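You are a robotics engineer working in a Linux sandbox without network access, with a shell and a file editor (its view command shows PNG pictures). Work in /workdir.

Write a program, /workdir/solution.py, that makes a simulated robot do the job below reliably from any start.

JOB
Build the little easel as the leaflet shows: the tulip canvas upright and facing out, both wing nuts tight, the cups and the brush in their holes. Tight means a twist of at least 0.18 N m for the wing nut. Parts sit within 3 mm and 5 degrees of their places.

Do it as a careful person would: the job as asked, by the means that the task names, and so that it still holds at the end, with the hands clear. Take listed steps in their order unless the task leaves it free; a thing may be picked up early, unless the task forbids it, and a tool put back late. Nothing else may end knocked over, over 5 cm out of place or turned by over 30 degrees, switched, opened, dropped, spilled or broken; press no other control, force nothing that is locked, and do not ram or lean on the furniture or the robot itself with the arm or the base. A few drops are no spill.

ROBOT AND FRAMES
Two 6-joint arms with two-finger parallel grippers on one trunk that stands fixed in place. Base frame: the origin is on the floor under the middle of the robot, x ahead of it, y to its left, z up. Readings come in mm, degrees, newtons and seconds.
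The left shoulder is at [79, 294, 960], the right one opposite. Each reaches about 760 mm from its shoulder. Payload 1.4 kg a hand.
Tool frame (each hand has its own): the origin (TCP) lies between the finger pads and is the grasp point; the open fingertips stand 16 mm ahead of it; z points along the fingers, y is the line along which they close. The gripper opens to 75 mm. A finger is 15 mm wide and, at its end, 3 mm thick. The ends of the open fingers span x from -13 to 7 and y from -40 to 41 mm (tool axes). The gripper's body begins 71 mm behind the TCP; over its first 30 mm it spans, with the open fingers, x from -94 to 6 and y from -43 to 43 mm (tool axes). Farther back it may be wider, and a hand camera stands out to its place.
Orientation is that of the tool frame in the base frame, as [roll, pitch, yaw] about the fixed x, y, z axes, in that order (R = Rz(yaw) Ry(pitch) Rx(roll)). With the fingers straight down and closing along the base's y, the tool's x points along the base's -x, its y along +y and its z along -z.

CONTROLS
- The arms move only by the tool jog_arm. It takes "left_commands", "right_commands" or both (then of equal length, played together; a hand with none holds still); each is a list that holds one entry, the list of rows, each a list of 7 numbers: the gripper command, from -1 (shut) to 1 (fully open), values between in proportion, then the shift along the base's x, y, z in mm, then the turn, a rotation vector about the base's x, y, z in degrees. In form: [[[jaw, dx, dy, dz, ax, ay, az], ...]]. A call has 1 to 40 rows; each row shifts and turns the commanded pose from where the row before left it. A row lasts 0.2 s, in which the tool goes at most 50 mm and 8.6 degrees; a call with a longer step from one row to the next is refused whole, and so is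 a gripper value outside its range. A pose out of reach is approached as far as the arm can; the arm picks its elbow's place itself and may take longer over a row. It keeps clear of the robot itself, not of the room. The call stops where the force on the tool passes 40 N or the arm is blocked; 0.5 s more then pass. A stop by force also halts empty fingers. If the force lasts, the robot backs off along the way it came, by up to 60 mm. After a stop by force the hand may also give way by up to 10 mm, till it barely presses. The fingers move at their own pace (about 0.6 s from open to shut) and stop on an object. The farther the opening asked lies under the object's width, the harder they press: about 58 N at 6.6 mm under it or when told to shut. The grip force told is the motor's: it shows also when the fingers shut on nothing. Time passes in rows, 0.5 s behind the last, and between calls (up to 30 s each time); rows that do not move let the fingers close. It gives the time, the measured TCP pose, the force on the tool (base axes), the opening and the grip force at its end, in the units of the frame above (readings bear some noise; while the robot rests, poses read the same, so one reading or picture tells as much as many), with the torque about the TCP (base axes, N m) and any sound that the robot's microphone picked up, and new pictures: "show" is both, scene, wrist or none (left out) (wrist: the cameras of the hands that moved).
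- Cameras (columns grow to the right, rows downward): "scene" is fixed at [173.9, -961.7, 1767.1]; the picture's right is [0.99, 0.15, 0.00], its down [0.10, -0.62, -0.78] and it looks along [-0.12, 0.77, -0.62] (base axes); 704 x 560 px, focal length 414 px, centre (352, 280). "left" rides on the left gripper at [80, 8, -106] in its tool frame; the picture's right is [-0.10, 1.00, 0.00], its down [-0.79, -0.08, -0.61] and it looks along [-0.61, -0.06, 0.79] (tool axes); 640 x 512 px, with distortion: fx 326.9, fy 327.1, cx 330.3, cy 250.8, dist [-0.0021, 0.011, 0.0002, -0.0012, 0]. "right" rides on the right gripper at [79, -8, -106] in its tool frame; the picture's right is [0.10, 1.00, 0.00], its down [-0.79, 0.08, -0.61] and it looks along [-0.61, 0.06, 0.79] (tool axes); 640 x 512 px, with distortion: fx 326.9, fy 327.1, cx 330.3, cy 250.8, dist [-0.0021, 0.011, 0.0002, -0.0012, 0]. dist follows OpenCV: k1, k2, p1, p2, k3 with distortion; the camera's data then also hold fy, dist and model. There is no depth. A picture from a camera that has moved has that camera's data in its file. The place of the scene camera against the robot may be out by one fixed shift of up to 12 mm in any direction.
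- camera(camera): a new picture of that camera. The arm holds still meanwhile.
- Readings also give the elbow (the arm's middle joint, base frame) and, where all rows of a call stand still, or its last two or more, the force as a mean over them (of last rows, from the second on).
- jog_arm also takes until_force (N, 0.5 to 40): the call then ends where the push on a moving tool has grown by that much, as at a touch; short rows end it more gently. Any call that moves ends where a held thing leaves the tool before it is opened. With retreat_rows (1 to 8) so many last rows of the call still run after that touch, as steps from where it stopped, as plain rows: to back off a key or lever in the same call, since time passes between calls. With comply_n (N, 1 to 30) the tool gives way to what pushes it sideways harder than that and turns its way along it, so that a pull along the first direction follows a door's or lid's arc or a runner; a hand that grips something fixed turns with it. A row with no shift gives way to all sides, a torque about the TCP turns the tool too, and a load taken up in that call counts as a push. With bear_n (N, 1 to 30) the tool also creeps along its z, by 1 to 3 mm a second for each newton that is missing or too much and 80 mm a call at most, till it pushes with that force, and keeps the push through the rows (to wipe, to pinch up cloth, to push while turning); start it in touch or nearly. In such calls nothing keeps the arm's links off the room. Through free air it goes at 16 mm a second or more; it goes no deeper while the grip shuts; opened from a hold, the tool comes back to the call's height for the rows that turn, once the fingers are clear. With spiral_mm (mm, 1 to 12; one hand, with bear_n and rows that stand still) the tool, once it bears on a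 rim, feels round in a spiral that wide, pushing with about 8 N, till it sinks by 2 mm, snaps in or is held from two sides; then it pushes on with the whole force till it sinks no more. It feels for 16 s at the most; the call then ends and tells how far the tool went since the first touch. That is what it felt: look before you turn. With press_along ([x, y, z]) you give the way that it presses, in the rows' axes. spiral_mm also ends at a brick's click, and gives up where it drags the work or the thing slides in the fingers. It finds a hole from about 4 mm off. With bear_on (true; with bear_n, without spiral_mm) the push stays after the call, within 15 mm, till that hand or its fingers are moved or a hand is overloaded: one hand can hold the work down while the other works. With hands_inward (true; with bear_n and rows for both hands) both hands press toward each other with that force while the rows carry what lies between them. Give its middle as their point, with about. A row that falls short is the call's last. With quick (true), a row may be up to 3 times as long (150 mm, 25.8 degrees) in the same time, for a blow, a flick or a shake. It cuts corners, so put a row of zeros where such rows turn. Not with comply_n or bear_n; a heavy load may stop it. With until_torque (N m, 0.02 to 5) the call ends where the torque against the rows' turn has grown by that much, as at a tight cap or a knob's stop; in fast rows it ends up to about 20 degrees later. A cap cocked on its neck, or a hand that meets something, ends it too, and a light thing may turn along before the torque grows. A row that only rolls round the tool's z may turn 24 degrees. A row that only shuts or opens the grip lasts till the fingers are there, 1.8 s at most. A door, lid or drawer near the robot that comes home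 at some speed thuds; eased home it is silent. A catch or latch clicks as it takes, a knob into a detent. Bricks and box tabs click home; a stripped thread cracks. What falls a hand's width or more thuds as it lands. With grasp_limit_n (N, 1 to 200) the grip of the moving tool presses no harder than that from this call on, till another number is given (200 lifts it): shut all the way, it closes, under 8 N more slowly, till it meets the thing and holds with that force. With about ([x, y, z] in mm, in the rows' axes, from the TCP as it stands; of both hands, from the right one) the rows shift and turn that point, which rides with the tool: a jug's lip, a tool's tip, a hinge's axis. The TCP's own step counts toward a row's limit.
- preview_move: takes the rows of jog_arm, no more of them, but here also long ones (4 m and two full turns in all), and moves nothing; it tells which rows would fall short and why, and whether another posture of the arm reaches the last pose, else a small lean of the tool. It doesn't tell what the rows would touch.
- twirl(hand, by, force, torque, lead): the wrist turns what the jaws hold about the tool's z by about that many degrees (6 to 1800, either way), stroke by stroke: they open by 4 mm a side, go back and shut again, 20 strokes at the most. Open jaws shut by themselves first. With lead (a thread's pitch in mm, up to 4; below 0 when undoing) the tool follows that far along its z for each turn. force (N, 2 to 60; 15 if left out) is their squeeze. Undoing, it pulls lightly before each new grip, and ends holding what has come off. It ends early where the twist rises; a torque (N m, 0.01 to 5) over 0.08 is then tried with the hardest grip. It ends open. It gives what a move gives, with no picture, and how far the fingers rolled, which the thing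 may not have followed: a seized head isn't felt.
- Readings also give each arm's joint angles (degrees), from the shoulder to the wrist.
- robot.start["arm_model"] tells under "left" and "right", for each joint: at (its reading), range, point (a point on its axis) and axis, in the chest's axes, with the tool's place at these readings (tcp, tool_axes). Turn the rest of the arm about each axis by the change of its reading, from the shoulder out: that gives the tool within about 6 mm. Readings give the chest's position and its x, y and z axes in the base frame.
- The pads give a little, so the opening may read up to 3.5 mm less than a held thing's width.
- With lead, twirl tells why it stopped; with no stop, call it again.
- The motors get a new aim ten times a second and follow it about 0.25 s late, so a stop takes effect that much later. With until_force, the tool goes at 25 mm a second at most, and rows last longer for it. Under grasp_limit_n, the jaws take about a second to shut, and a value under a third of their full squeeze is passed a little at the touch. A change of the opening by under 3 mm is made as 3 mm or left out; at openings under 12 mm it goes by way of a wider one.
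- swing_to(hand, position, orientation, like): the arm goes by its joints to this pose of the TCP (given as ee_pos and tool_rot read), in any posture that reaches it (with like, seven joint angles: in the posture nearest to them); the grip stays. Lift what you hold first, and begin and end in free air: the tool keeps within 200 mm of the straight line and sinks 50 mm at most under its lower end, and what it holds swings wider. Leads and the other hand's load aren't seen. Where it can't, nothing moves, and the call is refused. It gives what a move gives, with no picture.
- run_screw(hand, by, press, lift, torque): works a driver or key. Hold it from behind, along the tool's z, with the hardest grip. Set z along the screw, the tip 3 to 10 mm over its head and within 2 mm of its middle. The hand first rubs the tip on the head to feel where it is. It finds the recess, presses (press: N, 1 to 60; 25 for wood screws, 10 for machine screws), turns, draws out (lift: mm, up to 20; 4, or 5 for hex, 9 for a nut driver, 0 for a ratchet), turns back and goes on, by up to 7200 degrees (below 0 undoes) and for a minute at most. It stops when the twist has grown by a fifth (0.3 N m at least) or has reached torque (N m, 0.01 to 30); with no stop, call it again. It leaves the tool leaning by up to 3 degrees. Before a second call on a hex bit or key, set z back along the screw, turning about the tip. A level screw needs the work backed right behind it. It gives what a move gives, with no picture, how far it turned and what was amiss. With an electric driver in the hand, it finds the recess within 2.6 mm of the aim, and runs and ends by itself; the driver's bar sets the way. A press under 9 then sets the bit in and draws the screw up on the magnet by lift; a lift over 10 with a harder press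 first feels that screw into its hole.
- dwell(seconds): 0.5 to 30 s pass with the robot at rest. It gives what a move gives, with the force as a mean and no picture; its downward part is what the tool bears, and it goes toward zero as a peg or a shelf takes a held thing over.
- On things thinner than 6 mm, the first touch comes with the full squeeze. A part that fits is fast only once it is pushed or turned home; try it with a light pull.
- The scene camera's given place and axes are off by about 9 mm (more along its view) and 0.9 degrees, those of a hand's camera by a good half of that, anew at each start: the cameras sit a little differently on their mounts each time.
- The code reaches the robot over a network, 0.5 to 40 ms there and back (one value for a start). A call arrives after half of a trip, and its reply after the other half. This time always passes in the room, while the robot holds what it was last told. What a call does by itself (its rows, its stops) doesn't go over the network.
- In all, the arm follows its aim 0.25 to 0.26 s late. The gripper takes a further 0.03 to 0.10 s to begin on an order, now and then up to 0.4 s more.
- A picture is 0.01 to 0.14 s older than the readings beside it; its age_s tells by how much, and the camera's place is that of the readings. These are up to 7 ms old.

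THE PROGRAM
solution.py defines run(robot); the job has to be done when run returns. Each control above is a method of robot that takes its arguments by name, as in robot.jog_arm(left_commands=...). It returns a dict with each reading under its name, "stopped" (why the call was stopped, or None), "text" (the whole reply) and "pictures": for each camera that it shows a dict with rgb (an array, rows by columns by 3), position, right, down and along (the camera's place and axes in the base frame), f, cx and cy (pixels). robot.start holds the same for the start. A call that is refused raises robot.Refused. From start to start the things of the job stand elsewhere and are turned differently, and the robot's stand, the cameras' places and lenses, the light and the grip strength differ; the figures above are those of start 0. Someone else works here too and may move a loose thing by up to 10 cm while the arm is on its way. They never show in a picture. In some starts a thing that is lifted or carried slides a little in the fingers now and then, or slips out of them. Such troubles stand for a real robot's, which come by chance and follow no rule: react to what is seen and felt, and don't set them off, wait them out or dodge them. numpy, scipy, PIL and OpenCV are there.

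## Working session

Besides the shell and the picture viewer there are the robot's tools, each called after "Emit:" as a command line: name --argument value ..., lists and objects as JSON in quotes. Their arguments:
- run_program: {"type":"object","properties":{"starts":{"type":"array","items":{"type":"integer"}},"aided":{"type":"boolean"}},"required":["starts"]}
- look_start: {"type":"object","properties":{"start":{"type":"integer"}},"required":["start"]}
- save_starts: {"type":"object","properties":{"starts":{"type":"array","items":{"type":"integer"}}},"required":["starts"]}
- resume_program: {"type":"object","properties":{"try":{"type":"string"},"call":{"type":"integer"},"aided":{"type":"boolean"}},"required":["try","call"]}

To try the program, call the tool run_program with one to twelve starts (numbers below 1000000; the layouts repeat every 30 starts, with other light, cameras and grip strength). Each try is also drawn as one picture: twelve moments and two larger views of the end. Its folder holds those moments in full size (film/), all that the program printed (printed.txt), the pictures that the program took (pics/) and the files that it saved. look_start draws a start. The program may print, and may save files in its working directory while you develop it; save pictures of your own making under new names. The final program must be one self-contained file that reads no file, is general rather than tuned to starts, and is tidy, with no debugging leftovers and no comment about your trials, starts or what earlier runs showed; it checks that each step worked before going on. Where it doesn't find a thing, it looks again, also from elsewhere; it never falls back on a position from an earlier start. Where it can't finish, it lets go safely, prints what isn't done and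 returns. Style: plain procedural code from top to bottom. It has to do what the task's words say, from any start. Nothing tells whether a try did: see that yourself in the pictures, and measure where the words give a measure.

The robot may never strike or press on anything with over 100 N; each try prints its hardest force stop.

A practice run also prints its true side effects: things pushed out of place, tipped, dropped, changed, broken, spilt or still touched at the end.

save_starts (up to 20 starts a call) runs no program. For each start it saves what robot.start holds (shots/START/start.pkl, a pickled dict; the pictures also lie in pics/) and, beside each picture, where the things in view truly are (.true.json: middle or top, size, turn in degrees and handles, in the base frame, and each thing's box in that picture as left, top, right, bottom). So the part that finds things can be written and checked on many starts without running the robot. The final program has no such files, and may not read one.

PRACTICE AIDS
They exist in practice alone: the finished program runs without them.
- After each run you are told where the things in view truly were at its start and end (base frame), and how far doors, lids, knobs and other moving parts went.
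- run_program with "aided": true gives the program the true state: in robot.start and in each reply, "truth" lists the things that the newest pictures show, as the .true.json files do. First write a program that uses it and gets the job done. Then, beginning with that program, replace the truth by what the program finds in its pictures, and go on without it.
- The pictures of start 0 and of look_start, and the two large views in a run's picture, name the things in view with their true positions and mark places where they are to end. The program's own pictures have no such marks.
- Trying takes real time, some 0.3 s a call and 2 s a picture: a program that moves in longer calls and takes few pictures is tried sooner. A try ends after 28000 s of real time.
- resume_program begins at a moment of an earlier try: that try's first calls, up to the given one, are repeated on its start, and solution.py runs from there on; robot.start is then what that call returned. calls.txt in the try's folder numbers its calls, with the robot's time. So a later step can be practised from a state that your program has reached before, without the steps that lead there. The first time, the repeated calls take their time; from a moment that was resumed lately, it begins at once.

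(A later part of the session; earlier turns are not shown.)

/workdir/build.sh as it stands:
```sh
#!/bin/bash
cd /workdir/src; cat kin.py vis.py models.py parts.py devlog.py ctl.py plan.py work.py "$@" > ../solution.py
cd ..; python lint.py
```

```bash
cd /workdir && sed -n 400,770p src/work.py
```

```text
    base = S['things']['base']
    prior = inv(view['pose']) @ base['pose']
    others = in_front(view, 'base') + [(model, prior @ goal) for model, goal in S['placed'].values()]
    result = fit(view, BASE, best_shift(view, BASE, prior, reach, others), [6, 6, 1.5, 0.3, 0.3, 2], others, (4, 2.5, 1.5, 1, 0.8), prior)
    result['pose'] = view['pose'] @ result['C']
    log_fit(view, 'base', BASE, result, others, gap(base['pose'], result['pose']))
    return result


def follow_base(views, reach=5):
    """Notes where the base has been pushed to, if it has. True if it was seen."""
    base = S['things']['base']
    good = [r for r in (see_base(view, reach) for view in views) if r['support'] > 0.65 and r['count'] > 70]
    if good:
        moved = np.average([gap(base['pose'], r['pose'])[[0, 1, 5]] for r in good], 0, [r['count'] ** 2 for r in good])
        if norm(moved[:2]) > 2.5 or abs(moved[2]) > 0.6:
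            log('easel moved', moved)
            base['pose'] = nudged(base['pose'], moved)
    return len(good) > 0


def known_about(T, shifts, turns):
    """A prior in a model's frame, from spreads along and about the axes of a frame T in it."""
    back = adjoint(inv(T))
    return back.T @ np.diag(1 / np.square([*shifts, *turns])) @ back


def evidence(result, prior, hold, spread):
    """What a fit's edges alone tell about the change from its prior, given a further spread: a weight and a pull."""
    damp = np.linalg.inv(np.eye(6) + result['info'] @ spread) * (result['support'] > 0.45)
    return damp @ result['info'], damp @ (result['info'] + hold) @ untwist(inv(prior) @ result['C'])


def see_held(view, others):
    """Fits the held part in its own hand's view, and follows it if it has slid between the pads."""
    held = S['held']
    to_camera = inv(view['pose']) @ tool(held['hand'])
    prior, pads = to_camera @ held['taken'], inv(held['taken']) @ PAD
    hold = known_about(pads, (1, 0.25, 1), (0.4, 0.7, 0.4))
    result = fit(view, held['model'], prior, hold, others, (2.5, 1.5, 1, 0.8))
    if result['support'] < (0.5 if result['count'] < 80 else 0.75):
        loose = known_about(pads, (4, 0.4, 4), (0.7, 6, 0.7))
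        starts = [prior @ pads @ shift(x, 0, z) @ ry(turn) @ inv(pads) for x, z, turn in SLIDES]
        best = max((fit(view, held['model'], start, loose, others, prior=prior) for start in starts), key=lambda r: r['support'])
        if best['support'] > max(result['support'] + 0.15, 0.65):
            log('slid in the hand', result['support'], best['support'], untwist(inv(prior @ pads) @ best['C'] @ pads))
            prior, hold, held['taken'] = best['C'], hold / 4, inv(to_camera) @ best['C']
            result = fit(view, held['model'], prior, hold, others, (1.5, 1, 0.8))
    log_fit(view, 'held ' + held['name'], held['model'], result, others, untwist(inv(prior @ pads) @ result['C'] @ pads))
    return hold, *evidence(result, prior, hold, slop(prior, pads[:3, 3]))


SLIDES = [(0, 0, 0), (0, 0, 4), (4, 0, 0), (-4, 0, 0), (0, 0, 6), (0, 0, -6), (0, 0, 13), (0, 0, -13)]


def line_up(step, hands):
    """Measures how the held part stands to its place in the easel, with the cameras of these hands, its own first.

    Two small errors are weighed, both in the part's frame: of the hand against the easel, and of the part in the hand.
    """
    held, views = S['held'], [look(hand) for hand in hands]
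    seen = follow_base(views)
    W, tip = S['things']['base']['pose'], np.mean(step['tips'], 0)
    mate, known = easel_parts(step)
    hold, weight, own_pull = see_held(views[0], around(views[0])[0])
    X = inv(W) @ tool(held['hand']) @ held['taken']
    total, pull, both = np.zeros((12, 12)), np.concatenate([np.zeros(6), own_pull]), np.hstack([np.eye(6)] * 2)
    total[:6, :6], total[6:, 6:] = known_about(inv(held['taken']), (2.5, 2.5, 2.5), (0.5, 0.5, 0.5)), hold + weight
    for view in views:
        for_part, for_mate = around(view)
        prior = inv(view['pose']) @ W
        easel = max((fit(view, mate, start, known, for_mate, (3, 2, 1.5, 1, 0.8), prior)
                     for start in (prior, best_shift(view, mate, prior, 9, for_mate))), key=lambda r: r['support'])
        seen |= easel['support'] > 0.55
        log_fit(view, 'mate', mate, easel, for_mate, untwist(inv(prior) @ easel['C']))
        if view is views[0]:
            weight, more = evidence(easel, prior, known, slop(prior, apply(X, tip)))
            total[:6, :6] += adjoint(X).T @ weight @ adjoint(X)
            pull[:6] -= adjoint(X).T @ more
        elif easel['support'] > 0.45:
            so_far, A = both @ np.linalg.solve(total, pull), adjoint(inv(X))
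            spread = A @ np.linalg.inv(easel['info'] + known) @ A.T + slop(easel['C'] @ X, tip)
            hold = np.linalg.inv(both @ np.linalg.solve(total, both.T) + spread) / 2
            prior = easel['C'] @ X @ twist(so_far)
            part = fit(view, held['model'], prior, hold, for_part, (3, 2, 1.5, 1, 0.8))
            log_fit(view, held['name'], held['model'], part, for_part, untwist(inv(prior) @ part['C']))
            weight, more = evidence(part, prior, hold, spread)
            total += both.T @ weight @ both
            pull += both.T @ (more + weight @ so_far)
    if not seen:
        S['doubts'].add('base')
        raise Trouble('the easel is not where it was')
    change = np.linalg.solve(total, pull)
    log('line_up', change, np.sqrt(np.diag(both @ np.linalg.solve(total, both.T))))
    held['pose'] = held['taken'] @ twist(both @ change)


def ramp(keys):
    """Rows between key rows; the first number of a key tells how many rows lead to it."""
    keys = np.array(keys, float)
    return np.concatenate([keys[:1, 1:]] + [np.linspace(a[1:], b[1:], int(b[0]) + 1)[1:] for a, b in zip(keys, keys[1:])])


def leaning(step, goal, signs):
    """The tool's poses, forces and bearing points that work a part in: it lands leaning, so that one edge dips into the
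    hole, slides till that edge meets the hole's wall, and is then set straight."""
    held, W = S['held'], S['things']['base']['pose']
    out = W[:3, :3] @ step['out']
    u, v = signs[0] * W[:3, 0], signs[1] * np.cross(out, W[:3, 0])
    mouth = frame(out * step['lead']) @ W @ goal @ inv(held['pose'])
    tips = apply(held['pose'], np.array(step['tips'], float))
    first = tips[(apply(mouth, tips) @ u).argmax()]
    lean, swing = (5.0, 0.0) if len(tips) == 1 else (3.0, 1.3)
    # rows, lean to u and to v, swing of the far tip, slide along u and v, height, force along u and v, press, way to the middle
    k = ramp([(0, lean, 5, -swing, -2.2, -2.2, 5, 0, 0, 0, 0), (4, lean, 5, -swing, -2.2, -2.2, -1.5, 0, 0, 0, 0),
              (2, lean, 5, -swing, -2.2, -2.2, -1.5, 0, 0, 1, 0), (6, lean, 5, -swing, 1.2, 1.2, -1.5, 0.7, 0.7, 1, 0),
              (2, lean, 5, -swing, 1.2, 1.2, -3, 0.7, 0.7, 1.2, 0), (5, 0, 5, -swing, 0, 1.2, -4, 0, 0.7, 1.2, 1),
              (5, 0, 5, swing, 0, 1.2, -4, 0, 0.7, 1.2, 1), (5, 0, 0, 0, 0, 0, -5, 0, 0, 1.5, 1),
              (2, 0.7, 0, 0, 0, 0, -5, 0, 0, 1.8, 1), (2, -0.7, -1, 0, 0, 0, -5, 0, 0, 1.8, 1), (2, 0, 0, 0, 0, 0, -5, 0, 0, 1.8, 1)])
    k[:, 5] = np.maximum(k[:, 5], -0.9 / stiffness(held['hand'], mouth, first, out))
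    u2, v2, pivot = step['sense'] * u, step['sense'] * v, apply(mouth, first)
    turns = rot(k[:, :3] @ [np.cross(out, u), np.cross(out, v), np.cross(v2, u)])
    poses = frame(pivot + k[:, 3:6] @ [u2, v2, out], turns) @ frame(-pivot) @ mouth
    return poses, k[:, 6:9] @ [u2, v2, -out], first + k[:, 9:] * (tips.mean(0) - first)


def height_of(step, goal):
    """How far the held part's tips still are from home, the farthest of them."""
    held, W = S['held'], S['things']['base']['pose']
    tips = np.array(step['tips'], float)
    return ((apply(inv(W) @ tool(held['hand']) @ held['pose'], tips) - apply(goal, tips)) @ step['out']).max()


def way_in(step, goal, height):
    """The tool's pose with the held part so high over its home."""
    return S['things']['base']['pose'] @ frame(step['out'] * height) @ goal @ inv(S['held']['pose'])


def turned(T, point, turns):
    """The tool's pose turned about one of its points by each of the rotation vectors."""
    return frame(apply(T, point), rot(turns)) @ frame(-apply(T, point)) @ T


def relax(hand):
    """Takes the strain off a hand that is held fast."""
    for _ in range(2):
        drive(hand, [tool(hand)] * 2)


def press_home(step, goal, hands):
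    """Pushes the entered part home, harder and with a wiggle where it sticks. True if it got there."""
    held, W = S['held'], S['things']['base']['pose']
    hand, out, tip = held['hand'], W[:3, :3] @ step['out'], apply(held['pose'], np.mean(step['tips'], 0))
    S['goal'][hand] = way_in(step, goal, max(min(height_of(step, goal), step['lead'] - 5), 0))
    glide(hand, way_in(step, goal, -1), 6, push=-out * step['force'][0] / 2, point=tip)
    log('home?', height_of(step, goal), off_by(hand, way_in(step, goal, 0), tip))
    T = way_in(step, goal, 0)
    wiggle = np.array([(1, 0), (0, 1), (-1, 0), (0, -1), (0, 0), (0, 0)]) @ [W[:3, 0], np.cross(out, W[:3, 0])] * 0.8
    for force in step['force']:
        drive(hand, turned(T, tip, wiggle), -out * force, tip, (6, 2))
        log('pushed', force, height_of(step, goal), off_by(hand, T, tip), gap(T, tool(hand))[3:], S['now'][hand + '_force'])
        if height_of(step, goal) < 0.8:
            break
    drive(hand, [T] * 2, pace=(6, 2))
    log('eased', height_of(step, goal), off_by(hand, T, tip))
    return height_of(step, goal) < 3


def centre_home(step, goal, hands):
    """Stands the canvas down in the middle of the groove, along which it can slide."""
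    held, along = S['held'], S['things']['base']['pose'][:3, 0]
    hand, lead = held['hand'], 0.0
    for attempt in range(6):
        S['goal'][hand], T = tool(hand), frame(along * lead) @ way_in(step, goal, 0)
        settle(hand, shift(z=4) @ T, held['pose'][:3, 3], 1.0, tries=2)
        drive(hand, shift(z=np.array([2, 0, -1, -1, -1])) @ T, -np.array([0, 0, 0, 1, 2])[:, None] * UP, held['pose'][:3, 3])
        line_up(step, hands)
        aside = off_by(hand, way_in(step, goal, 0), held['pose'][:3, 3]) @ along
        log('aside', aside, height_of(step, goal))
        if abs(aside) < 1.0:
            break
        lead -= aside / 2
    return height_of(step, goal) < 3


def see_nut(hand, pose):
    """Where the nut stands on its stud and how it is turned, seen between the open fingers; None if it isn't there."""
    view = look(hand)
    prior = inv(view['pose']) @ pose
    best = fit(view, NUT, best_shift(view, NUT, prior, 6), [2, 2, 1, 0.5, 0.5, 1.5], (), (3, 2, 1.5, 1, 0.8), prior)
    if best['support'] < 0.62:
        starts = [best_shift(view, NUT, prior @ rz(turn), 12) for turn in range(0, 180, 12)]
        best = max((fit(view, NUT, start, [3, 3, 1, 0.5, 0.5, 5]) for start in starts), key=lambda r: r['support'])
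    seen = view['pose'] @ best['C']
    log_fit(view, 'nut', NUT, best, (), gap(pose, seen))
    return frame(seen[:3, 3]) @ rz(yaw_of(seen)) if best['support'] > 0.55 else None


def turn_nut(hand, at, grip, start, end):
    """Turns the gripped nut clockwise from start to end, slowly once it bites. True if it is tight."""
    def trails(turn):
        return wrap(yaw_of(tool(hand) @ inv(grip)) - turn)

    if drive(hand, frame(at) @ rz(np.linspace(start, end, 13)[1:]) @ grip, pace=(30, 8), until_torque=0.15) and trails(end) < 1.3:
        log('stroke', start - end, trails(end), opening(hand))
        return False
    for turn in np.arange(end + trails(end) - 3, end - 4, -3):
        drive(hand, [frame(at) @ rz(turn) @ grip] * 3)
        log('tighten', turn - end, trails(turn), S['now'][hand + '_ft_torque'][2])
        if trails(turn) > TIGHT and abs(S['now'][hand + '_ft_torque'][2]) > 0.28:
            return True
    return False


def screw_home(step, goal, hands):
    """Runs the caught nut down in quarter turns, holding it by the hub and by the wing tips in turn, till it is tight."""
    line_up(step, hands)
    log('caught?', height_of(step, goal))
    if height_of(step, goal) > step['lead'] - 1.6:
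        return False
    held, S['held'] = S['held'], None
    hand, grip = held['hand'], inv(held['pose'])
    end, nut = yaw_of(S['things']['base']['pose'] @ goal) - 90, tool(hand) @ held['pose']
    start, unseen = end + 90, 0
    for stroke in range(48):
        if turn_nut(hand, nut[:3, 3], grip, start, end):
            S['held'] = dict(held, width=opening(hand))
            return True
        nut = tool(hand) @ inv(grip)
        nut, grip = frame(nut[:3, 3]) @ rz(yaw_of(nut)), shift(z=1) @ inv(held['pose'])
        drive(hand, [tool(hand)] * 3 + list(frame(nut[:3, 3]) @ rz(np.linspace(end, end + 90, 13)) @ grip), pace=(30, 8), width=46)
        seen = see_nut(hand, nut)
        nut, unseen = (nut, unseen + 1) if seen is None else (seen, 0)
        start = min(end + 12 + (yaw_of(nut) - end - 12) % 90, end + 96)
        settle(hand, frame(nut[:3, 3]) @ rz(start) @ grip, held['pose'][:3, 3], 1.2, tries=2)
        set_grip(hand, 0, 2)
        if opening(hand) < 9 or unseen > 5:
            break
    raise Trouble('the ' + held['name'] + ' could not be tightened')


TIGHT = 1.9


def drop_home(step, goal, hands):
    """Lowers the threaded washer till the fingertips are just over the crossbar."""
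    hand = S['held']['hand']
    S['goal'][hand] = way_in(step, goal, height_of(step, goal))
    glide(hand, way_in(step, goal, 3), 2)
    log('home?', height_of(step, goal), off_by(hand, way_in(step, goal, 3), PAD[:3, 3]))
    return height_of(step, goal) < 6.5


def twist_home(step, goal, hands):
    """Works the entered peg home by twisting it under a growing push. True if it got there."""
    held = S['held']
    hand, out, tip = held['hand'], S['things']['base']['pose'][:3, :3] @ step['out'], apply(held['pose'], step['tips'][0])
    for force in step['force']:
        before = height_of(step, goal)
        k = ramp([(0, 0, 0), (4, 0, force)] + [(3, 8, force), (3, -8, force)] * 5 + [(3, 0, force)])
        drive(hand, turned(way_in(step, goal, max(before - 2, 0)), tip, k[:, :1] * out), -k[:, 1:] * out, tip)
        drive(hand, [way_in(step, goal, height_of(step, goal) + force / 8)] * 5, -np.linspace(0.7, 0, 5)[:, None] * force * out, tip)
        line_up(step, hands)
        height = height_of(step, goal)
        log('twisted', force, height, off_by(hand, way_in(step, goal, 0), tip))
        if height > step['lead'] - 3.5 or height + max(before - height, 0) / 2 < 1.8 or height < 0:
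            break
    return height < 2.5


def insert(step, goal, hands):
    """Works the held part into the mouth of its place and then home."""
    held, lead = S['held'], step['lead']
    hand, out = held['hand'], S['things']['base']['pose'][:3, :3] @ step['out']
    strokes = np.array([leaning(step, goal, signs)[0][[0, 6, 14, 24]] for signs in step['leans']])
    q, slack = solve_arm(hand, strokes)
    free = clearance(hand, q.reshape(-1, 6), opening(hand), obstacles(hand)).reshape(slack.shape)
    ease = np.minimum(slack.min(1), 6) + np.minimum(free.min(1), 3) * 2
    order = [int(k) for k in np.argsort(-ease) if ease[k] > min(ease.max() - 2, 4)]
    log('leans', slack.min(1), free.min(1), order)
    for attempt in range(12):
        settle(hand, way_in(step, goal, lead + 6), apply(held['pose'], np.mean(step['tips'], 0)), 1.5, out, 2)
        line_up(step, hands)
        poses, forces, points = leaning(step, goal, step['leans'][order[attempt % len(order)]])
        settle(hand, poses[0], points[0], 1.0, out, 3)
        drive(hand, poses[1:], forces[1:], points[1:])
        log('entered?', attempt, height_of(step, goal) - lead, off_by(hand, poses[-1], points[-1]))
        if height_of(step, goal) < lead - step['bite'] and step['finish'](step, goal, hands):
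            return
        drive(hand, [tool(hand)] * 2)
    raise Trouble('the ' + held['name'] + ' did not go in')


FINGERTIP = np.array([0.0, 0.0, 16.0])


def pressing_poses(hand, x, boxes, count=3000):
    """Tool poses with the shut fingers on the base, and their costs: least near the line x across the base."""
    W, chance = S['things']['base']['pose'], np.random.default_rng(0)
    spots = chance.uniform([-100, -62, 0], [100, 62, 0], (count, 3))
    heading = np.degrees(np.arctan2(W[1, 3] - 300 * SIDE[hand], W[0, 3] - 60))
    turns = rz(heading + chance.uniform(-100, 100, count)) @ ry(chance.uniform(-35, 15, count)) @ rx(chance.uniform(-30, 30, count))
    poses = frame(apply(W, spots)) @ turns @ frame(R=DOWN) @ frame(-FINGERTIP)
    cost = effort(hand, shift(z=np.array([10, 40]))[:, None] @ poses, 0, boxes, 7) + np.abs(spots[:, 0] - x) / 30
    cost += np.abs(leverage(hand, solve_arm(hand, poses)[0], FINGERTIP)[:, 3:, 2]).max(1) * 20
    for centre, axis, radius in BASE['rings']:
        cost[norm(spots - centre) < radius + 12] = np.inf
    return poses, cost


def hold_down(hand, step, goal):
    """Presses the base onto the table, out of the way of the hand that works."""
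    boxes, W = obstacles(hand), S['things']['base']['pose']
    for height, turn in itertools.product((0, step['lead']), (-7, 7)):
        T = turned(way_in(step, goal, height), PAD[:3, 3], W[:3, 1] * turn)
        boxes += arm_boxes(OTHER[hand], solve_arm(OTHER[hand], T)[0], 15)
    poses, cost = pressing_poses(hand, goal[0, 3], boxes)
    if np.isinf(cost.min()):
        raise Trouble('there is no room to hold the base down')
    T = poses[cost.argmin()]
    log('hold', cost.min(), apply(inv(W) @ T, FINGERTIP), T[:3, 2])
    travel(hand, shift(z=40) @ T, 0)
    settle(hand, shift(z=5) @ T, FINGERTIP, 1.5, tries=2)
    drive(hand, [T] * 13, -ramp([(0, 0), (2, 0), (10, 1)]) * (26 * UP + 3 * W[:3, 1]), FINGERTIP)
    S['pressing'] = hand


def stop_pressing():
    hand, S['pressing'] = S['pressing'], None
    if hand:
        T = S['goal'][hand]
        drive(hand, [T] * 6, -np.linspace(20, 0, 6)[:, None] * UP, FINGERTIP)
        glide(hand, shift(z=40) @ T, 8)


def bring(step, goal):
    """Takes the held part to just before its place, and the other hand to where it can help. Gives the hands that see it."""
    hand = S['held']['hand']
    travel(hand, S['things']['base']['pose'] @ frame(step['hover']) @ goal @ inv(S['held']['pose']))
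    hands = [hand]
    if step['kind'] == 'peg':
        line_up(step, hands)
        hold_down(OTHER[hand], step, goal)
    else:
        hands += watch(step, goal, [way_in(step, goal, 0), way_in(step, goal, step['lead'])])
        line_up(step, hands)
    return hands


def step(kind, place, lead, hover, tips=((0, 0, 0),), out=UP, force=(2.5, 5, 10), sense=1, bite=3.2, finish=press_home,
         leans=((1, 1), (1, -1), (-1, -1), (-1, 1))):
    return dict(kind=kind, goal=shift(*place), lead=lead, hover=np.array(hover, float), tips=tips, out=np.array(out, float),
                force=force, sense=sense, bite=bite, finish=finish, leans=leans)


ENDS = [(x, 0, 0) for x in POSTS]
ONE_WAY = ((1, -1), (-1, -1))
STEPS = ([step('upright', (x, 35, 0), 18, (0, 0, 48), [(0, 0, -18)]) for x in POSTS[::-1]]
         + [step('peg', (x, 27.2, 22), 20, (0, -42, 18), [(0, 20, 0)], (0, -1, 0), (7, 9, 10, 11, 11, 12, 12, 13, 14, 15, 16, 18),
                 bite=1.5, finish=twist_home, leans=ONE_WAY) for x in POSTS]
         + [step('ledge', (0, 35, 29), 131, (0, 0, 178), ENDS, sense=-1),
            step('canvas', (0, 16.3, 42), 13, (0, -22, 42), ENDS, finish=centre_home, leans=ONE_WAY),
            step('clamp', (0, 35, 132), 28, (0, 0, 75), ENDS, sense=-1),
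            step('crossbar', (0, 35, 160), 23, (0, 0, 48), ENDS, sense=-1)]
         + [step('washer', (x, 35, 172), 11, (0, 0, 36), sense=-1, finish=drop_home) for x in POSTS]
         + [step('nut', (x, 35, 174), 9, (0, 0, 34), sense=-1, bite=0.8, finish=screw_home) for x in POSTS]
         + [step('cup', (x, -50, -16), 16, (0, 0, 45)) for x in (-45, 45)] + [step('brush', (103, -48, -16), 16, (0, 0, 45))])
```

```bash
cd /workdir && cat src/find.py
```

```text
# ---------------------------------------------------------------- finding things

CELL = 2.0
GRID = np.stack(np.meshgrid(np.arange(100, 860, CELL), np.arange(-820, 840, CELL), [TABLE], indexing='ij'), -1)[:, :, 0]
# Each colour's log(red / green) and log(blue / green), less the table's, and how far each may stray from that.
TINTS = {'table': ((-0.02, 0), (0.11, 0.22)), 'wood': ((0.4, -0.14), (0.17, 0.25)), 'dark': ((0.6, -0.12), (0.22, 0.3)),
         'brass': ((0.37, -0.7), (0.3, 0.45)), 'blue': ((-0.22, 0.6), (0.3, 0.35)), 'paper': ((0.25, 0.15), (0.2, 0.3)),
         'steel': ((0.3, 0.08), (0.17, 0.2)), 'red': ((1.0, -0.1), (0.55, 0.45))}


def likeness(view, colour):
    """How much each pixel is of that colour."""
    if 'tint' not in view:
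        level = np.log(view['rgb'] + 3)
        tint = level[..., [0, 2]] - level[..., 1:2]
        green = tint[(tint < [-0.02, -0.2]).all(-1) & (view['blocked'] == 0)]
        view['tint'] = tint - (np.median(green, 0) if len(green) > 3000 else [-0.12, -0.41])
    return np.clip(1.5 - norm((view['tint'] - TINTS[colour][0]) / TINTS[colour][1]), 0, 1).astype(np.float32)


def pixels(view, points, mask):
    """Where the points lie in the view, and how finely it shows a level face there: zero if masked or outside."""
    P = apply(inv(view['pose']), points)
    uv = project(view, P)
    shown = (P[..., 2] > 40) & (uv > 2).all(-1) & (uv < np.array(mask.shape[::-1]) - 3).all(-1) & (sample(mask, uv) == 0)
    return uv, shown * (view['pose'][2, 3] - points[..., 2]) * 300 ** 2 / norm(P) ** 3


def covered(view):
    """The pixels that the hand and the known things take up."""
    mask = view['blocked']
    for thing in S['things'].values():
        mask = cover(view, thing['model'], inv(view['pose']) @ thing['pose'], 2, mask)
    return mask


def from_above(views, colour, levels):
    """A map of the table: 1 where something of that colour stands between the levels, -1 where it is bare, 0 if unknown."""
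    total, weights = 0, 0.02
    for view in views:
        colours, mask = np.dstack([likeness(view, colour), likeness(view, 'table')]), covered(view)
        uv, weight = pixels(view, GRID.reshape(-1, 3) + np.array(levels)[:, None, None] * UP, mask)
        found = sample(colours, uv)
        total = total + weight.min(0) * (found[..., 0].min(0) - found[..., 1].max(0))
        weights = weights + weight.min(0)
    return (total / weights).reshape(GRID.shape[:2]).astype(np.float32)


def find_table(views):
    """The low and the high corner of the green table top."""
    bare = cv2.morphologyEx((from_above(views, 'wood', [0]) < -0.5).astype(np.uint8), cv2.MORPH_OPEN, np.ones((7, 7)))
    labels = cv2.connectedComponents(bare)[1]
    sizes = np.bincount(labels.ravel()) * (np.arange(labels.max() + 1) > 0)
    S['table'] = np.percentile(GRID[sizes[labels] > sizes.max() / 10][:, :2], [0.2, 99.8], axis=0)


def on_table(points, margin):
    return ((points[..., :2] > S['table'][0] + margin) & (points[..., :2] < S['table'][1] - margin)).all(-1)


def footprint(model, pose, border):
    """A filter that answers to the model's outline from above, with bare table round it."""
    bodies = [apply(pose, body['corners']) for body in model['solids']]
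    bodies = [corners[:, 1::-1] / CELL for corners in bodies if corners[:, 2].min() < 15]
    half = int(np.abs(np.vstack(bodies)).max()) + border + 2
    inside = np.zeros((2 * half + 1,) * 2, np.uint8)
    for corners in bodies:
        cv2.fillConvexPoly(inside, cv2.convexHull(np.round((corners + half) * 8).astype(np.int32)), 1, shift=3)
    outside = cv2.dilate(inside, np.ones((2 * border + 1,) * 2)) - inside
    return np.float32(inside / inside.sum() - outside / outside.sum())


def centred(model, rest):
    """The resting pose, shifted so that the middle of what lies on the table is at the origin."""
    corners = apply(rest, np.vstack([body['corners'] for body in model['solids']]))
    low = corners[corners[:, 2] < 15]
    return frame(-(low.min(0) + low.max(0)) / 2 * [1, 1, 0]) @ rest


def guesses(views, kind, rest, count):
    """The likeliest places of a thing of that kind, by its colour and its outline from above, each with its score."""
    model = KINDS[kind].get('sign', KINDS[kind]['model'])
    rest, seen = centred(model, rest), from_above(views, KINDS[kind]['colour'], KINDS[kind]['levels'])
    yaws = np.arange(0, 360, 5)
    scores = np.array([cv2.filter2D(seen, -1, footprint(model, rz(yaw) @ rest, 3)) for yaw in yaws])
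    best = scores.max(0) * on_table(GRID, 15)
    for _ in range(count):
        cell = np.unravel_index(best.argmax(), best.shape)
        yield best[cell], [frame(GRID[cell]) @ rz(yaws[scores[:, cell[0], cell[1]].argmax()] + flip) @ rest for flip in (0, 180)]
        best[norm(GRID - GRID[cell]) < 20] = 0


def judge(views, name, reach):
    """Refines a thing's place in the views. Gives the share of its edges that they bear out."""
    thing = S['things'][name]
    results = [sight(view, name, reach, max(reach, 4)) for view in views]
    weights = np.array([r['count'] / norm(r['C'][:3, 3]) for r in results]) ** 2 + 1e-9
    trust = weights * np.array([r['support'] for r in results]) ** 6 + 1e-15
    thing['pose'] = nudged(thing['pose'], np.average([gap(thing['pose'], r['pose'])[[0, 1, 5]] for r in results], 0, trust))
    return np.average([r['support'] for r in results], 0, weights)


def locate(views, name, hints=()):
    """Searches the views for a thing, among all that is not known yet. True if it was found."""
    kind, masks, found = name.split()[0], [covered(view) for view in views], []
    points = KINDS[kind]['model']['points']
    for score, poses in [(0.6, [pose]) for pose in hints] + list(guesses(views, kind, KINDS[kind]['rest'], 5)):
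        shown = [np.sqrt(pixels(view, apply(poses[0], points), mask)[1].clip(0)).sum() for view, mask in zip(views, masks)]
        best = [views[k] for k in np.argsort(shown)[-3:]]
        for pose in poses * int(score > 0.5):
            S['things'][name] = easel(pose) if kind == 'base' else new_thing(kind, pose)
            judge(best, name, np.clip(np.ptp(points, axis=0).max() / 12, 5, 30))
            support = judge(best, name, 2) * on_table(S['things'][name]['pose'][:3, 3], 0)
            found.append((support + score / 3, support, score, S['things'].pop(name)))
    log('locate', name, *[np.array(f[1:3]) for f in sorted(found, key=lambda f: -f[0])[:4]])
    found = [f for f in found if f[1] > 0.5 and f[0] > 0.85]
    if found:
        S['things'][name] = max(found, key=lambda f: f[0])[-1]
    return len(found) > 0


def learn_from_base(views):
    """Finds the base while the arms' errors are still unknown, and learns them from where each view shows it."""
    def fits(pose, reach):
        return [fit(view, BASE, best_shift(view, BASE, inv(view['pose']) @ pose, reach), [30, 30, 30, 8, 8, 8],
                    widths=(8, 6, 4, 2.5, 1.5, 1, 0.8)) for view in views]

    poses = [pose for score, pair in guesses(views, 'base', KINDS['base']['rest'], 2) for pose in pair]
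    pose, results = max(((pose, fits(pose, 45)) for pose in poses), key=lambda p: sum(r['support'] ** 4 * r['count'] for r in p[1]))
    S['marks'] = [pose]
    for _ in range(3):
        good = [(view, r) for view, r in zip(views, results) if r['support'] > 0.75 and r['count'] > 100]
        log('base', S['marks'][0][:2, 3], yaw_of(S['marks'][0]), [(r['count'], round(r['support'], 2)) for r in results if r['count']])
        if not good:
            raise Trouble('the base was not found')
        S['sights'] = []
        for view, result in good:
            note_sight(view, result, 0)
        calibrate()
        for view in views:
            view['pose'] = camera_pose(view['hand'], view['q'])
        results = fits(S['marks'][0], 8)
    S['things']['base'] = new_thing('base', S['marks'][0])


def easel(pose):
    return dict(new_thing('base', pose), model=joined((BASE, np.eye(4)), *S['placed'].values()))


SPOTS = GRID[40::8, ::8].reshape(-1, 3) + 8 * UP


def look_round(wanted):
    """Takes a view of as much as it can of the spots of the table that are wanted."""
    chance, options = np.random.default_rng(int(wanted.sum() * 1000)), []
    for hand in SIDE:
        for point, distance in zip(chance.choice(SPOTS, 6, p=wanted / wanted.sum()), (220, 220, 280, 280, 340, 400)):
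            for T in lookouts(hand, point, distance, scenery(S['things']))[:5]:
                view = dict(S['blank'][hand], pose=T @ S['mount'][hand])
                options.append((wanted @ np.minimum(pixels(view, SPOTS, covered(view))[1], 1.2), hand, T))
    for gain, hand, T in sorted(options, key=lambda option: -option[0])[:5]:
        with contextlib.suppress(Trouble):
            park(OTHER[hand])
            travel(hand, T, 75)
            return [look(hand)]
    return []


def hunt(name, views=()):
    """Looks for a thing till it is found: in these views, then round where it was, then wherever else it could lie."""
    hints = [S['things'].pop(name)['pose']] if name in S['things'] else []
    views, wanted = list(views), on_table(SPOTS, 15) * np.clip(8 - SPOTS[:, 0] / 100, 1e-3, 1)
    for pose in hints:
        wanted *= 0.01 + np.exp(-(norm(SPOTS - pose[:3, 3]) / 90) ** 2)
    fresh = views
    for attempt in range(12):
        if fresh and locate(views, name, hints):
            S['doubts'].discard(name)
            return views
        for view in fresh:
            wanted *= np.exp(-2.5 * pixels(view, SPOTS, covered(view))[1].clip(0, 1))
        fresh = look_round(wanted)
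        views = views + fresh
    raise Trouble('the ' + name + ' was not found')


def turn_tulips_front(views):
    """Gives the canvas the pose, of the two that its outline allows, that has the red of the tulips on its front."""
    thing, red = S['things']['canvas'], {-1: [0.0], 1: [0.0]}
    for view in views:
        side = int(np.sign(apply(inv(thing['pose']), view['pose'][:3, 3])[1]))
        face = np.stack(np.meshgrid(np.arange(-60, 60, 2), [6 * side], np.arange(35, 80, 2)), -1).reshape(-1, 3)
        uv, weight = pixels(view, apply(thing['pose'], face), view['blocked'])
        red[side] += [sample(likeness(view, 'red'), uv[weight > 0]).mean() - 0.02] if (weight > 0).mean() > 0.7 else []
    log('tulips', red)
    if sum(red[1]) > sum(red[-1]):
        thing['pose'] = thing['pose'] @ rz(180)


SURVEY = [(400, 370, 1020, 5, 25), (300, 330, 1000, 0, 0), (300, 200, 990, -90, 0),
          (330, 110, 1000, -80, 22), (400, 110, 1020, -15, 25), (310, 100, 990, -20, 0)]
SOUGHT = ['leaflet', 'ledge', 'rack', 'clamp', 'upright 1', 'upright 2', 'crossbar', 'stand',
          'cup 1', 'cup 2', 'peg 1', 'peg 2', 'nut 1', 'nut 2']


def add_contents(name, views):
    """Adds the parts that a holder holds."""
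    things = S['things']
    if name == 'stand':
        things['stand']['model'] = STAND
        things['canvas'] = new_thing('canvas', things['stand']['pose'] @ shift(z=5))
        turn_tulips_front(views)
    if name == 'rack':
        for part, seat in (('brush', (0, 0, 4)), ('washer 1', (0, -55, 16)), ('washer 2', (0, -100, 16))):
            things[part] = new_thing(part.split()[0], things['rack']['pose'] @ shift(*seat))


def survey():
    """Learns the arms' errors and finds all that is on the table."""
    views = []
    park('right')
    for hand in SIDE:
        park(hand)
        find_camera(hand)
        for place in SURVEY:
            travel(hand, posture(hand, *place))
            views.append(look(hand))
        park(hand)
    find_table(views)
    learn_from_base(views)
    find_table(views)
    for name in SOUGHT:
        if locate(views, name):
            add_contents(name, views)
    for name in SOUGHT:
        if name not in S['things']:
            views = hunt(name, views)
            add_contents(name, views)
    log('things', {name: np.round([*thing['pose'][:2, 3], yaw_of(thing['pose'])]).tolist() for name, thing in S['things'].items()}, S['table'])
```

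```bash
cd /workdir && cat src/job.py; cat sim.py
```

```text
# ---------------------------------------------------------------- sliding the base to where all steps are within reach

RIM = np.array([(x, y, -18) for x in np.linspace(-120, 120, 25) for y in np.linspace(-75, 75, 16) if abs(x) == 120 or abs(y) == 75])


def base_room(poses, thing):
    """How near the base comes to the thing in each of the poses."""
    return room(apply(poses, RIM), np.full(len(RIM), 5.0), boxes_of(thing['model'], thing['pose']))


def room_to_stay(poses, stay):
    """How near the base comes, in each of the poses, to the things that stay where they are; -1 off the table."""
    free = np.min([base_room(poses, S['things'][name]) for name in stay], 0)
    return np.where(on_table(apply(poses, RIM * [0.85, 0.8, 1]), 0).all(1), free, -1)


def site_cost(site):
    """How awkward the steps are with the base at that site."""
    total = 0
    for step in STEPS:
        things, kind = scene_at(site, step), step['kind']
        cost = both_hands(place_costs, step, things)[0]
        if kind in STORED:
            poses = np.array([thing['pose'] for thing in S['things'].values() if thing['kind'] == kind])
            cost = np.minimum((both_hands(pick_costs, kind, poses, scenery(things))[0] + cost[:, None]).min((0, 2)).max(), cost.min() + 15)
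        total += cost.min()
        if np.isinf(total):
            break
    return total


def choose_site(stay):
    """The pose for the base that best weighs easy steps against a long slide."""
    W = S['things']['base']['pose']
    x, y, yaw = np.array(list(itertools.product(range(385, 440, 15), range(-220, 221, 20), range(-110, -69, 10)))).T
    sites = np.concatenate([[W], shift(x, y, W[2, 3]) @ rz(yaw)])
    cost = norm(gap(W, sites)[:, :2]) / 60 + np.abs(gap(W, sites)[:, 5]) / 40 + 3 * (np.arange(len(sites)) > 0)
    cost += ((sites[:, 0, 3] - 410) / 25) ** 2 + (sites[:, 1, 3] / 150) ** 2 + (wrap(yaw_of(sites) + 90) / 20) ** 2
    cost[1:] += np.where(room_to_stay(sites[1:], stay) > 9, 0, np.inf)
    cost += 3 * np.sum([base_room(sites, thing) < 8 for thing in without('base', *stay).values()], 0)
    tried = {}
    while np.isfinite(cost.min()) and np.isfinite(list(tried.values())).sum() < 8 and len(tried) < 40:
        k = cost.argmin()
        tried[k], cost[k] = cost[k] + site_cost(sites[k]), np.inf
        cost += 1.5 * (norm(gap(sites[k], sites)) < 25)
    log('sites', *['%s %.0f: %.1f' % (sites[k][:2, 3].round(), yaw_of(sites[k]), tried[k]) for k in tried])
    if np.isinf(min(tried.values(), default=np.inf)):
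        raise Trouble('there is no room to build the easel')
    return sites[min(tried, key=tried.get)]


def slides(start, site, count=600):
    """Ways to slide the base to the site, each turning it mostly at one place, and their lengths."""
    chance, way = np.random.default_rng(0), gap(start, site)
    paths, lengths = [], []
    for k in range(count):
        turn = way[5] - 360 * np.sign(way[5]) * (abs(way[5]) > 120 and k % 2)
        via = way[:2] * chance.uniform() + chance.normal(0, 60, 2) * chance.uniform() * (k > 1)
        first, second = np.sort(chance.uniform(-0.7, 1.7, 2).clip(0, 1))
        keys = np.array([(0, 0, 0), (*via, turn * first), (*via, turn * second), (*way[:2], turn)])
        gone = np.concatenate([[0], np.cumsum(norm(np.diff(keys, axis=0) * [1, 1, 2]) + 1e-6)])
        paths.append(nudged(start, np.column_stack([np.interp(np.linspace(0, gone[-1], 31), gone, key) for key in keys.T])))
        lengths.append(gone[-1])
    return np.array(paths), np.array(lengths)


def holds(path, things):
    """The moves, each with one grip, that take the base along the path; None if a stretch is out of reach."""
    cost, T = both_hands(pick_costs, 'base', path, scenery(things))
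    cost, moves, first = cost + [grip['cost'] for grip in KINDS['base']['grips']], [], 0
    while first < len(path) - 1:
        worst = np.maximum.accumulate(cost[:, first:], 1)
        gain = np.arange(worst.shape[1])[:, None] * 6.0 / len(path) - worst - 50 * (np.arange(worst.shape[1]) == 0)[:, None]
        gain[:, -1] += 2
        side, count, grip = np.unravel_index(gain.argmax(), gain.shape)
        if count == 0:
            return None
        moves.append(dict(name='base', hand=list(SIDE)[side], grip=KINDS['base']['grips'][grip], T=T[side, first, grip], askew=0.0,
                          path=path[first:first + count + 1], cost=2 + worst[side, count, grip]))
        first += count
    return moves


def plan_slide(stay):
    """The path for the base, the parts that lie in its way, and the first move along it."""
    W = S['things']['base']['pose']
    paths, lengths = slides(W, S['site'])
    poses, loose = paths.reshape(-1, 4, 4), list(without('base', *stay))
    free = room_to_stay(poses, stay).reshape(len(paths), -1)
    free = (free - np.minimum(free[:, :1] - 7, 0) * np.linspace(1, 0, free.shape[1])).min(1)
    near = np.array([base_room(poses, S['things'][name]).reshape(len(paths), -1) for name in loose])
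    hit = (near < np.minimum(near[:, :, :1] - 2, 10)).any(2).T
    cost = np.where(free > 4, lengths / 100 + 20 / np.maximum(free, 1) + 3 * hit.sum(1), np.inf)
    plans = []
    for k in np.argsort(cost)[:40]:
        if np.isinf(cost[k]) or len(plans) > 3:
            break
        blockers = [name for name, touched in zip(loose, hit[k]) if touched]
        moves = holds(paths[k], without('base', *blockers))
        plans += [(cost[k] + sum(move['cost'] for move in moves), paths[k], blockers, moves)] if moves else []
    if not plans:
        raise Trouble('the base cannot be slid to a place within reach')
    cost, path, blockers, moves = min(plans, key=lambda plan: plan[0])
    log('slide plan', cost, path[[0, 15, -1], :2, 3].ravel(), blockers, [(move['hand'], len(move['path']), round(move['cost'], 1)) for move in moves])
    return path, blockers, moves[0]


def slide(move):
    """Grips the wall between the cup holes and slides the base along the move's path."""
    hand = move['hand']
    grasp(move)
    held = S['held']
    poses = move['path'] @ inv(held['pose'])
    poses = frame(np.linspace(1, 0, len(poses))[:, None] * gap(poses[0], tool(hand))[:3]) @ poses
    drive(hand, poses[1:], 3.5 * unit(np.diff(poses[:, :3, 3], axis=0)), PAD[:3, 3], (12, 4))
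    settle(hand, poses[-1], PAD[:3, 3], 3)
    relax(hand)
    pose = tool(hand) @ held['pose']
    log('slid', gap(move['path'][-1], pose))
    S['held'], S['things']['base'] = None, easel(shift(*pose[:2, 3], move['path'][0, 2, 3]) @ rz(yaw_of(pose)))
    set_grip(hand, wide('base'))
    retreat(hand)
    if not follow_base([look(hand)], 20):
        S['doubts'].add('base')


def carry_out(move):
    """Makes a planned move of a part from one place on the table to another."""
    log('=== MOVE', move['name'], move['hand'], move['cost'], move['askew'], 'spot' in move and move['spot'][:2, 3])
    if np.isinf(move['cost']):
        raise Trouble('the ' + move['name'] + ' is out of reach')
    pick(move)
    put_down(move['hand'], move['spot'])


def at_site():
    way = gap(S['things']['base']['pose'], S['site'])
    return norm(way[:2]) < 9 and abs(way[5]) < 4


def place_base():
    """Clears the way for the base and slides it on towards its site. True once it is there."""
    stay = [name for name, thing in S['things'].items() if thing['kind'] in HOLDERS + STORED]
    if 'site' not in S:
        S['site'] = choose_site(stay)
    while not at_site():
        path, blockers, first = plan_slide(stay)
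        if not blockers:
            slide(first)
            return False
        swept = [box for pose in path[::2] for box in boxes_of(BASE, pose)]
        swept += [(T, low - 8, high + 8) for T, low, high in swept]
        for name in blockers:
            move = plan_move(name, None, swept)
            if np.isfinite(move['cost']):
                carry_out(move)
                return False
        stay += blockers
    return True


def tidy_up():
    """Moves one part that would be out of reach once the easel has grown. True if there is none."""
    for name, thing in without('base').items():
        kind = thing['kind']
        if kind not in HOLDERS + STORED:
            then = scene_at(S['site'], last_step(kind))
            now, later = (both_hands(pick_costs, kind, thing['pose'][None], scenery(dict(then, base=base)))[0] + own_costs(kind)
                          for base in (S['things']['base'], then['base']))
            behind = norm(apply(inv(S['site']) @ thing['pose'], thing['model']['points'])[:, :2] - [0, 150]).min() < 200
            if later.min() > now.min() + 2 or np.isinf(later.min()) and behind:
                move = plan_move(name, None)
                if np.isfinite(move['cost']):
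                    carry_out(move)
                    return False
    return True


def learn_site():
    """Looks at the base from several sides, so that the arms are best known where they will work."""
    S['marks'].append(S['things']['base']['pose'])
    for hand in SIDE:
        park(OTHER[hand])
        study_base(hand, 3)
    S['site'] = S['things']['base']['pose']
    return True


# ---------------------------------------------------------------- the job

def see_placed(name, hands):
    """Checks that the part sits in its place, now that it has been let go."""
    model, goal = S['placed'][name]
    for hand in hands:
        view = look(hand)
        follow_base([view])
        W = inv(view['pose']) @ S['things']['base']['pose']
        others = in_front(view, 'base') + [(other, W @ at) for key, (other, at) in dict(S['placed'], base=(BASE, np.eye(4))).items() if key != name]
        result = fit(view, model, best_shift(view, model, W @ goal, 4, others), [3, 3, 3, 2, 2, 2], others)
        log_fit(view, 'placed ' + name, model, result, others, gap(goal, inv(W) @ result['C']))
        log('placed', name, hand, result['count'], result['support'], gap(goal, inv(W) @ result['C']))
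    log_truth(name)


def build(step):
    """Makes the next move for this step. True once its part is in place."""
    S['site'] = S['things']['base']['pose']
    names = [name for name, thing in S['things'].items() if thing['kind'] == step['kind']]
    move = min((plan_move(name, step) for name in names), key=lambda move: move['cost'])
    if 'goal' not in move or np.isinf(move['cost']):
        carry_out(move)
        return False
    log('=== FIT', move['name'], move['hand'], move['cost'])
    pick(move)
    S['failed'].append(move)
    hands = bring(step, move['goal'])
    checkpoint(goal=move['goal'], hands=hands)
    S['held']['step'] = step
    insert(step, move['goal'], hands)
    S['failed'].clear()
    relax(hands[0])
    held = let_go(hands[0])
    S['placed'][held['name']] = (held['model'], move['goal'])
    S['things']['base'] = easel(S['things']['base']['pose'])
    retreat(hands[0])
    stop_pressing()
    see_placed(held['name'], hands)
    return True


def free_hands():
    """Puts down what a hand still holds and draws both hands back from the work."""
    held = S['held']
    if held and 'step' in held:
        hand, step = held['hand'], held.pop('step')
        S['goal'][hand], W = tool(hand), S['things']['base']['pose']
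        height = (apply(inv(W) @ tool(hand), held['pose'][:3, 3]) - step['goal'][:3, 3]) @ step['out']
        glide(hand, frame(W[:3, :3] @ step['out'] * max(step['lead'] + 12 - height, 0)) @ tool(hand), 4)
    stop_pressing()
    if held and held['kind'] == 'base':
        S['things']['base'] = easel(tool(held['hand']) @ let_go(held['hand'])['pose'])
        S['doubts'].add('base')
    elif held:
        park(OTHER[held['hand']])
        put_down(held['hand'], held['source'])
    for hand in SIDE:
        if tool(hand)[2, 3] < TABLE + 230:
            S['lag'][hand] = np.zeros(6)
            retreat(hand, 30)


def attempt(task, *arguments):
    """Works at a task till it is done, and sorts out whatever goes wrong on the way."""
    troubles = []
    for _ in range(40):
        try:
            if troubles and S['upset']:
                free_hands()
            S['upset'] = False
            for name in sorted(S['doubts']):
                hunt(name)
            checkpoint()
            if task(*arguments):
                return
        except Trouble as trouble:
            log('TROUBLE', trouble)
            troubles.append(trouble)
            S['upset'] = True
            if len(troubles) > 9:
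                break
    raise troubles[-1] if troubles else Trouble('the parts keep getting in each other\'s way')


def run(robot):
    begin(robot)
    try:
        survey()
        for task in (place_base, learn_site, tidy_up):
            attempt(task)
        for step in STEPS:
            attempt(build, step)
        print('The easel is built.')
    except Trouble as trouble:
        print('Stopped because', trouble, '- still to be fitted:', ', '.join(step['kind'] for step in STEPS[len(S['placed']):]))
        with contextlib.suppress(Trouble):
            free_hands()
    for hand in SIDE:
        with contextlib.suppress(Trouble):
            park(hand)
# offline planning test: python sim.py 0,1,2 [v]
exec(open('/workdir/fake.py').read())
LEAF={5:(567,258,-81),8:(708,-18,-90),17:(613,-284,-91),18:(744,-77,-87),20:(692,-51,-92),22:(742,-157,-88),24:(657,-169,-92),26:(740,-137,-94),27:(584,81,-91),28:(572,208,-90),2:(610,182,-91),10:(603,94,-86),23:(568,32,-92)}
def layout(k):
    T={}
    for f in glob.glob(f'/workdir/shots/{k}/pics/*.true.json'):
        for t in json.load(open(f))['things']: T[(t['name'],tuple(t['centre']))]=t
    for d in glob.glob('runs/012_start*'):
        if int(d.split('start')[1])%30==k:
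            T={}
            for v in loadall(d+'/views.pk'):
                for t in v['truth']: T[(t['name'],tuple(t['centre']))]=t
    now={'time':0}
    for h in SIDE:
        P=posture(h,250,480,1000,30,10); now.update({h+'_ee_pos':P[:3,3],h+'_tool_rot':Rotation.from_matrix(P[:3,:3]).as_euler('xyz',degrees=True),h+'_opening':75,h+'_gripper_force':0})
    begin(Fake(now)); th=things_from_truth(T.values()); b=th['brush']['pose']; near,lo,hi=S['table']; S['table']=np.array([[max(near,150),lo],[858,hi]])
    L=LEAF.get(k,(b[0,3]+115,b[1,3]+200,-90)); th['leaflet']=new_thing('leaflet',shift(L[0],L[1],740)@rz(L[2])); S['things']=th
    if os.path.exists(f'layouts/{k}.pk'): S['things'],S['table']=pickle.load(open(f'layouts/{k}.pk','rb'))
    v=pickle.load(open('tmp/cal_35.pk','rb'))[2][-1]
    for h in SIDE: S['blank'][h]=dict({k:v[k] for k in ('fx','fy','cx','cy','dist')},hand=h); S['blank'][h]['blocked']=np.zeros((512,640),np.uint8); S['blank'][h]['blocked']=cover(S['blank'][h],gripper(75),inv(S['mount'][h]),3)
def follow_base(*a): return True
def see_placed(*a): pass
def study_base(*a): pass
def hunt(name): S['doubts'].discard(name)
def insert(step,goal,hands): settle(hands[0],way_in(step,goal,step['lead'])); glide(hands[0],way_in(step,goal,3*(step['kind']=='washer')))
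def watch(*a): return []
OUT=[]
def log(*a):
    if VERB[0] and a[0] not in('  settle','gripped'): print(round(time.time()-t0),*[round(float(x),2) if isinstance(x,(float,np.floating)) else x for x in a],flush=True)
    if a[0]=='=== MOVE': OUT.append('mv(%s %s %.0f%s)'%(a[1],a[2][0],a[3],' a%d'%a[4] if a[4] else ''))
    if a[0]=='=== FIT': OUT.append('%s%s%.0f'%(a[1][:3],a[2][0].upper(),a[3]))
    if a[0]=='TROUBLE':
        OUT.append('[%s]'%a[1])
        if sum(o[0]=='[' for o in OUT)>2: raise a[1]
    if a[0]=='slid': OUT.append('slide')
def plot(extra=()):
    im=np.full((400,700,3),255,np.uint8)
    def px(P): return np.int32(np.c_[350-P[:,1]/2,440-P[:,0]/2])
    for n,t in list(S['things'].items())+list(extra):
        for b in t['model']['solids'][:(1 if n=='leaflet' else 99)]: cv2.polylines(im,[cv2.convexHull(px(apply(t['pose'],b['corners'])))],True,(0,0,0) if n else (0,0,255),1)
        if n=='base':
            for c,a,r in BASE['rings']: cv2.circle(im,tuple(px(apply(t['pose'],[c]))[0].tolist()),int(r/2),(255,0,0),1)
        cv2.putText(im,n,tuple(px(t['pose'][None,:3,3])[0].tolist()),0,.35,(0,120,0))
    cv2.rectangle(im,(350-218,440-82),(350+218,400),(128,128,128),-1)
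    for x in range(200,801,100): cv2.putText(im,str(x),(0,440-x//2),0,.3,(0,0,0))
    for y in range(-600,601,100): cv2.putText(im,str(y),(340-y//2,10),0,.3,(0,0,0))
    return im
if __name__=='__main__':
  VERB[0]=len(sys.argv)>2
  for k in map(int,sys.argv[1].split(',')):
    layout(k); t0=time.time(); OUT.clear()
    try:
        for task in (place_base,learn_site,tidy_up): attempt(task); OUT.append('|')
        for st in STEPS:
            if any(t['kind']==st['kind'] for t in S['things'].values()): attempt(build,st)
            else: S['placed']['x%d'%len(S['placed'])]=(KINDS[st['kind']]['model'],st['goal']); OUT.append('-')
    except Trouble as e: pickle.dump({k:v for k,v in S.items()},open(f'tmp/fail{k}.pk','wb')); OUT.append('FAILED %s'%e)
    print(k,'site' in S and (S['site'][:2,3].round(),round(float(yaw_of(S['site'])))),' '.join(OUT),'%.0fs'%(time.time()-t0),flush=True)
```

```bash
cd /workdir && export OMP_NUM_THREADS=1 && ./build.sh find.py job.py && cat fake.py | head -60; cat lg.sh; (timeout 550 python sim.py 7,12,14 > tmp/simA.txt 2>&1 &) ; timeout 550 python sim.py 6,15,19 > tmp/simB.txt 2>&1; cat tmp/simA.txt tmp/simB.txt
```

```text
# offline kinematic stand-in, for planner tests
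import sys,os,glob,time,pickle,json
os.chdir('/workdir')
FILES=['kin','vis','models','parts','devlog','ctl','plan','find','work','job','dev2']
for f in FILES:
    if os.path.exists(f'src/{f}.py'): exec(compile(open(f'src/{f}.py').read(),f'src/{f}.py','exec'))
from tools_m import *
VERB=[0]
def log(*a):
    if VERB[0]: print(*[round(float(x),2) if isinstance(x,(float,np.floating)) else x for x in a])
def log_call(*a): D['n']+=1
def log_fit(*a): pass
def log_truth(*a): pass
def checkpoint(**k): pass
class Fake:
    def __init__(s,now): s.now=dict(now,stopped=None,text=''); s.start=s.now; s.width=0
    def jog_arm(s,**kw):
        s.now=dict(s.now)
        for h in SIDE:
            if h+'_commands' not in kw: continue
            T=S['aim'][h].copy()
            for r in kw[h+'_commands'][0]:
                assert norm(np.array(r[1:4]))<=50 and norm(np.array(r[4:]))<=8.6,r
                T=frame(T[:3,3]+r[1:4],rot(r[4:])@T[:3,:3]); s.now['time']+=.2
            s.now[h+'_ee_pos']=T[:3,3].tolist(); s.now[h+'_tool_rot']=Rotation.from_matrix(T[:3,:3]).as_euler('xyz',degrees=True).tolist()
            s.now[h+'_opening']=max((r[0]+1)*37.5,s.width if r[0]==-1 else 0); s.now['time']+=.5
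        return s.now
def look(hand):
    D['v']+=1; q=angles(hand); return dict(S['blank'][hand],hand=hand,q=q,opening=opening(hand),pose=camera_pose(hand,q),n=0)
def sight(view,name,*a,**k):
    S['robot'].width=KINDS[S['things'][name]['kind']]['grips'][0]['width']-.7; return dict(support=1,count=200,pose=S['things'][name]['pose'])
def sight_held(view,*a,**k): return dict(support=1,count=200,pose=S['held']['pose'])
def line_up(step,hands): D['v']+=len(hands); return 2
def resume(path):
    e=restore(None,path); S['robot']=Fake(S['now']); S['now']=S['robot'].now; return e
#!/bin/bash
for d in runs/$1*; do echo "## $d"; grep -v "fit \|calibrate\|mount\|settle\|line_up\|leans\|watch\|frame\|eased\|gripped\|'base'" $d/log.txt | cut -c1-${2:-150}; done
7 (array([420.,  -4.]), -80) mv(nut 1 r 7) slide | | | uprL1 uprL1 pegL3 mv(peg 1 l 7) pegR3 ledR7 canL2 claL3 croR3 wasR3 wasR3 nutL2 nutR3 cupR1 cupR1 bruR1 26s
12 (array([405.,  36.]), -90) slide | | mv(peg 1 r 14 a-25) | uprL1 uprL2 pegR3 mv(peg 2 r 10) pegR3 ledR4 canL2 claL2 croL2 wasR4 wasR3 mv(nut 1 r 7) nutL3 mv(nut 2 l 8) nutL3 cupL1 cupR2 bruR1 24s
14 (array([436., -15.]), -80) slide | | mv(peg 1 l 11 a8) | uprL1 uprL1 pegL3 mv(peg 2 l 7) pegR3 mv(ledge r 9) ledR5 canL2 claL2 croR2 wasR4 wasR3 nutL2 mv(nut 1 l 8) nutR3 cupR1 cupL1 bruR1 23s
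6 (array([405.,  -5.]), -100) mv(peg 1 l 7) mv(cup 1 r 5) mv(nut 2 r 6) slide slide | | | uprL1 uprL2 pegL3 pegL3 mv(ledge r 10) ledL4 canL2 claL3 croR2 wasR3 wasR3 nutL3 nutR2 cupR1 cupL1 bruR1 43s
15 (array([405.,  97.]), -70) slide | | mv(peg 2 l 9) | uprL1 uprL1 pegL3 mv(peg 1 r 7) pegR3 mv(ledge l 9) ledL3 canL2 claL2 mv(crossbar r 6) croL2 mv(washer 2 r 13) wasL3 wasR4 mv(nut 2 r 7) nutL2 mv(nut 1 r 7) nutL2 cupR1 cupL1 bruR1 42s
19 (array([390.,  36.]), -90) mv(peg 1 r 8) mv(peg 2 l 7) mv(nut 2 r 6) slide | | | uprL1 uprL1 pegL3 pegR3 mv(ledge r 9) ledL4 canL2 claL4 croR2 wasR3 wasR3 nutR3 mv(nut 1 l 8) nutL2 cupR1 cupR1 bruR1 34s
```

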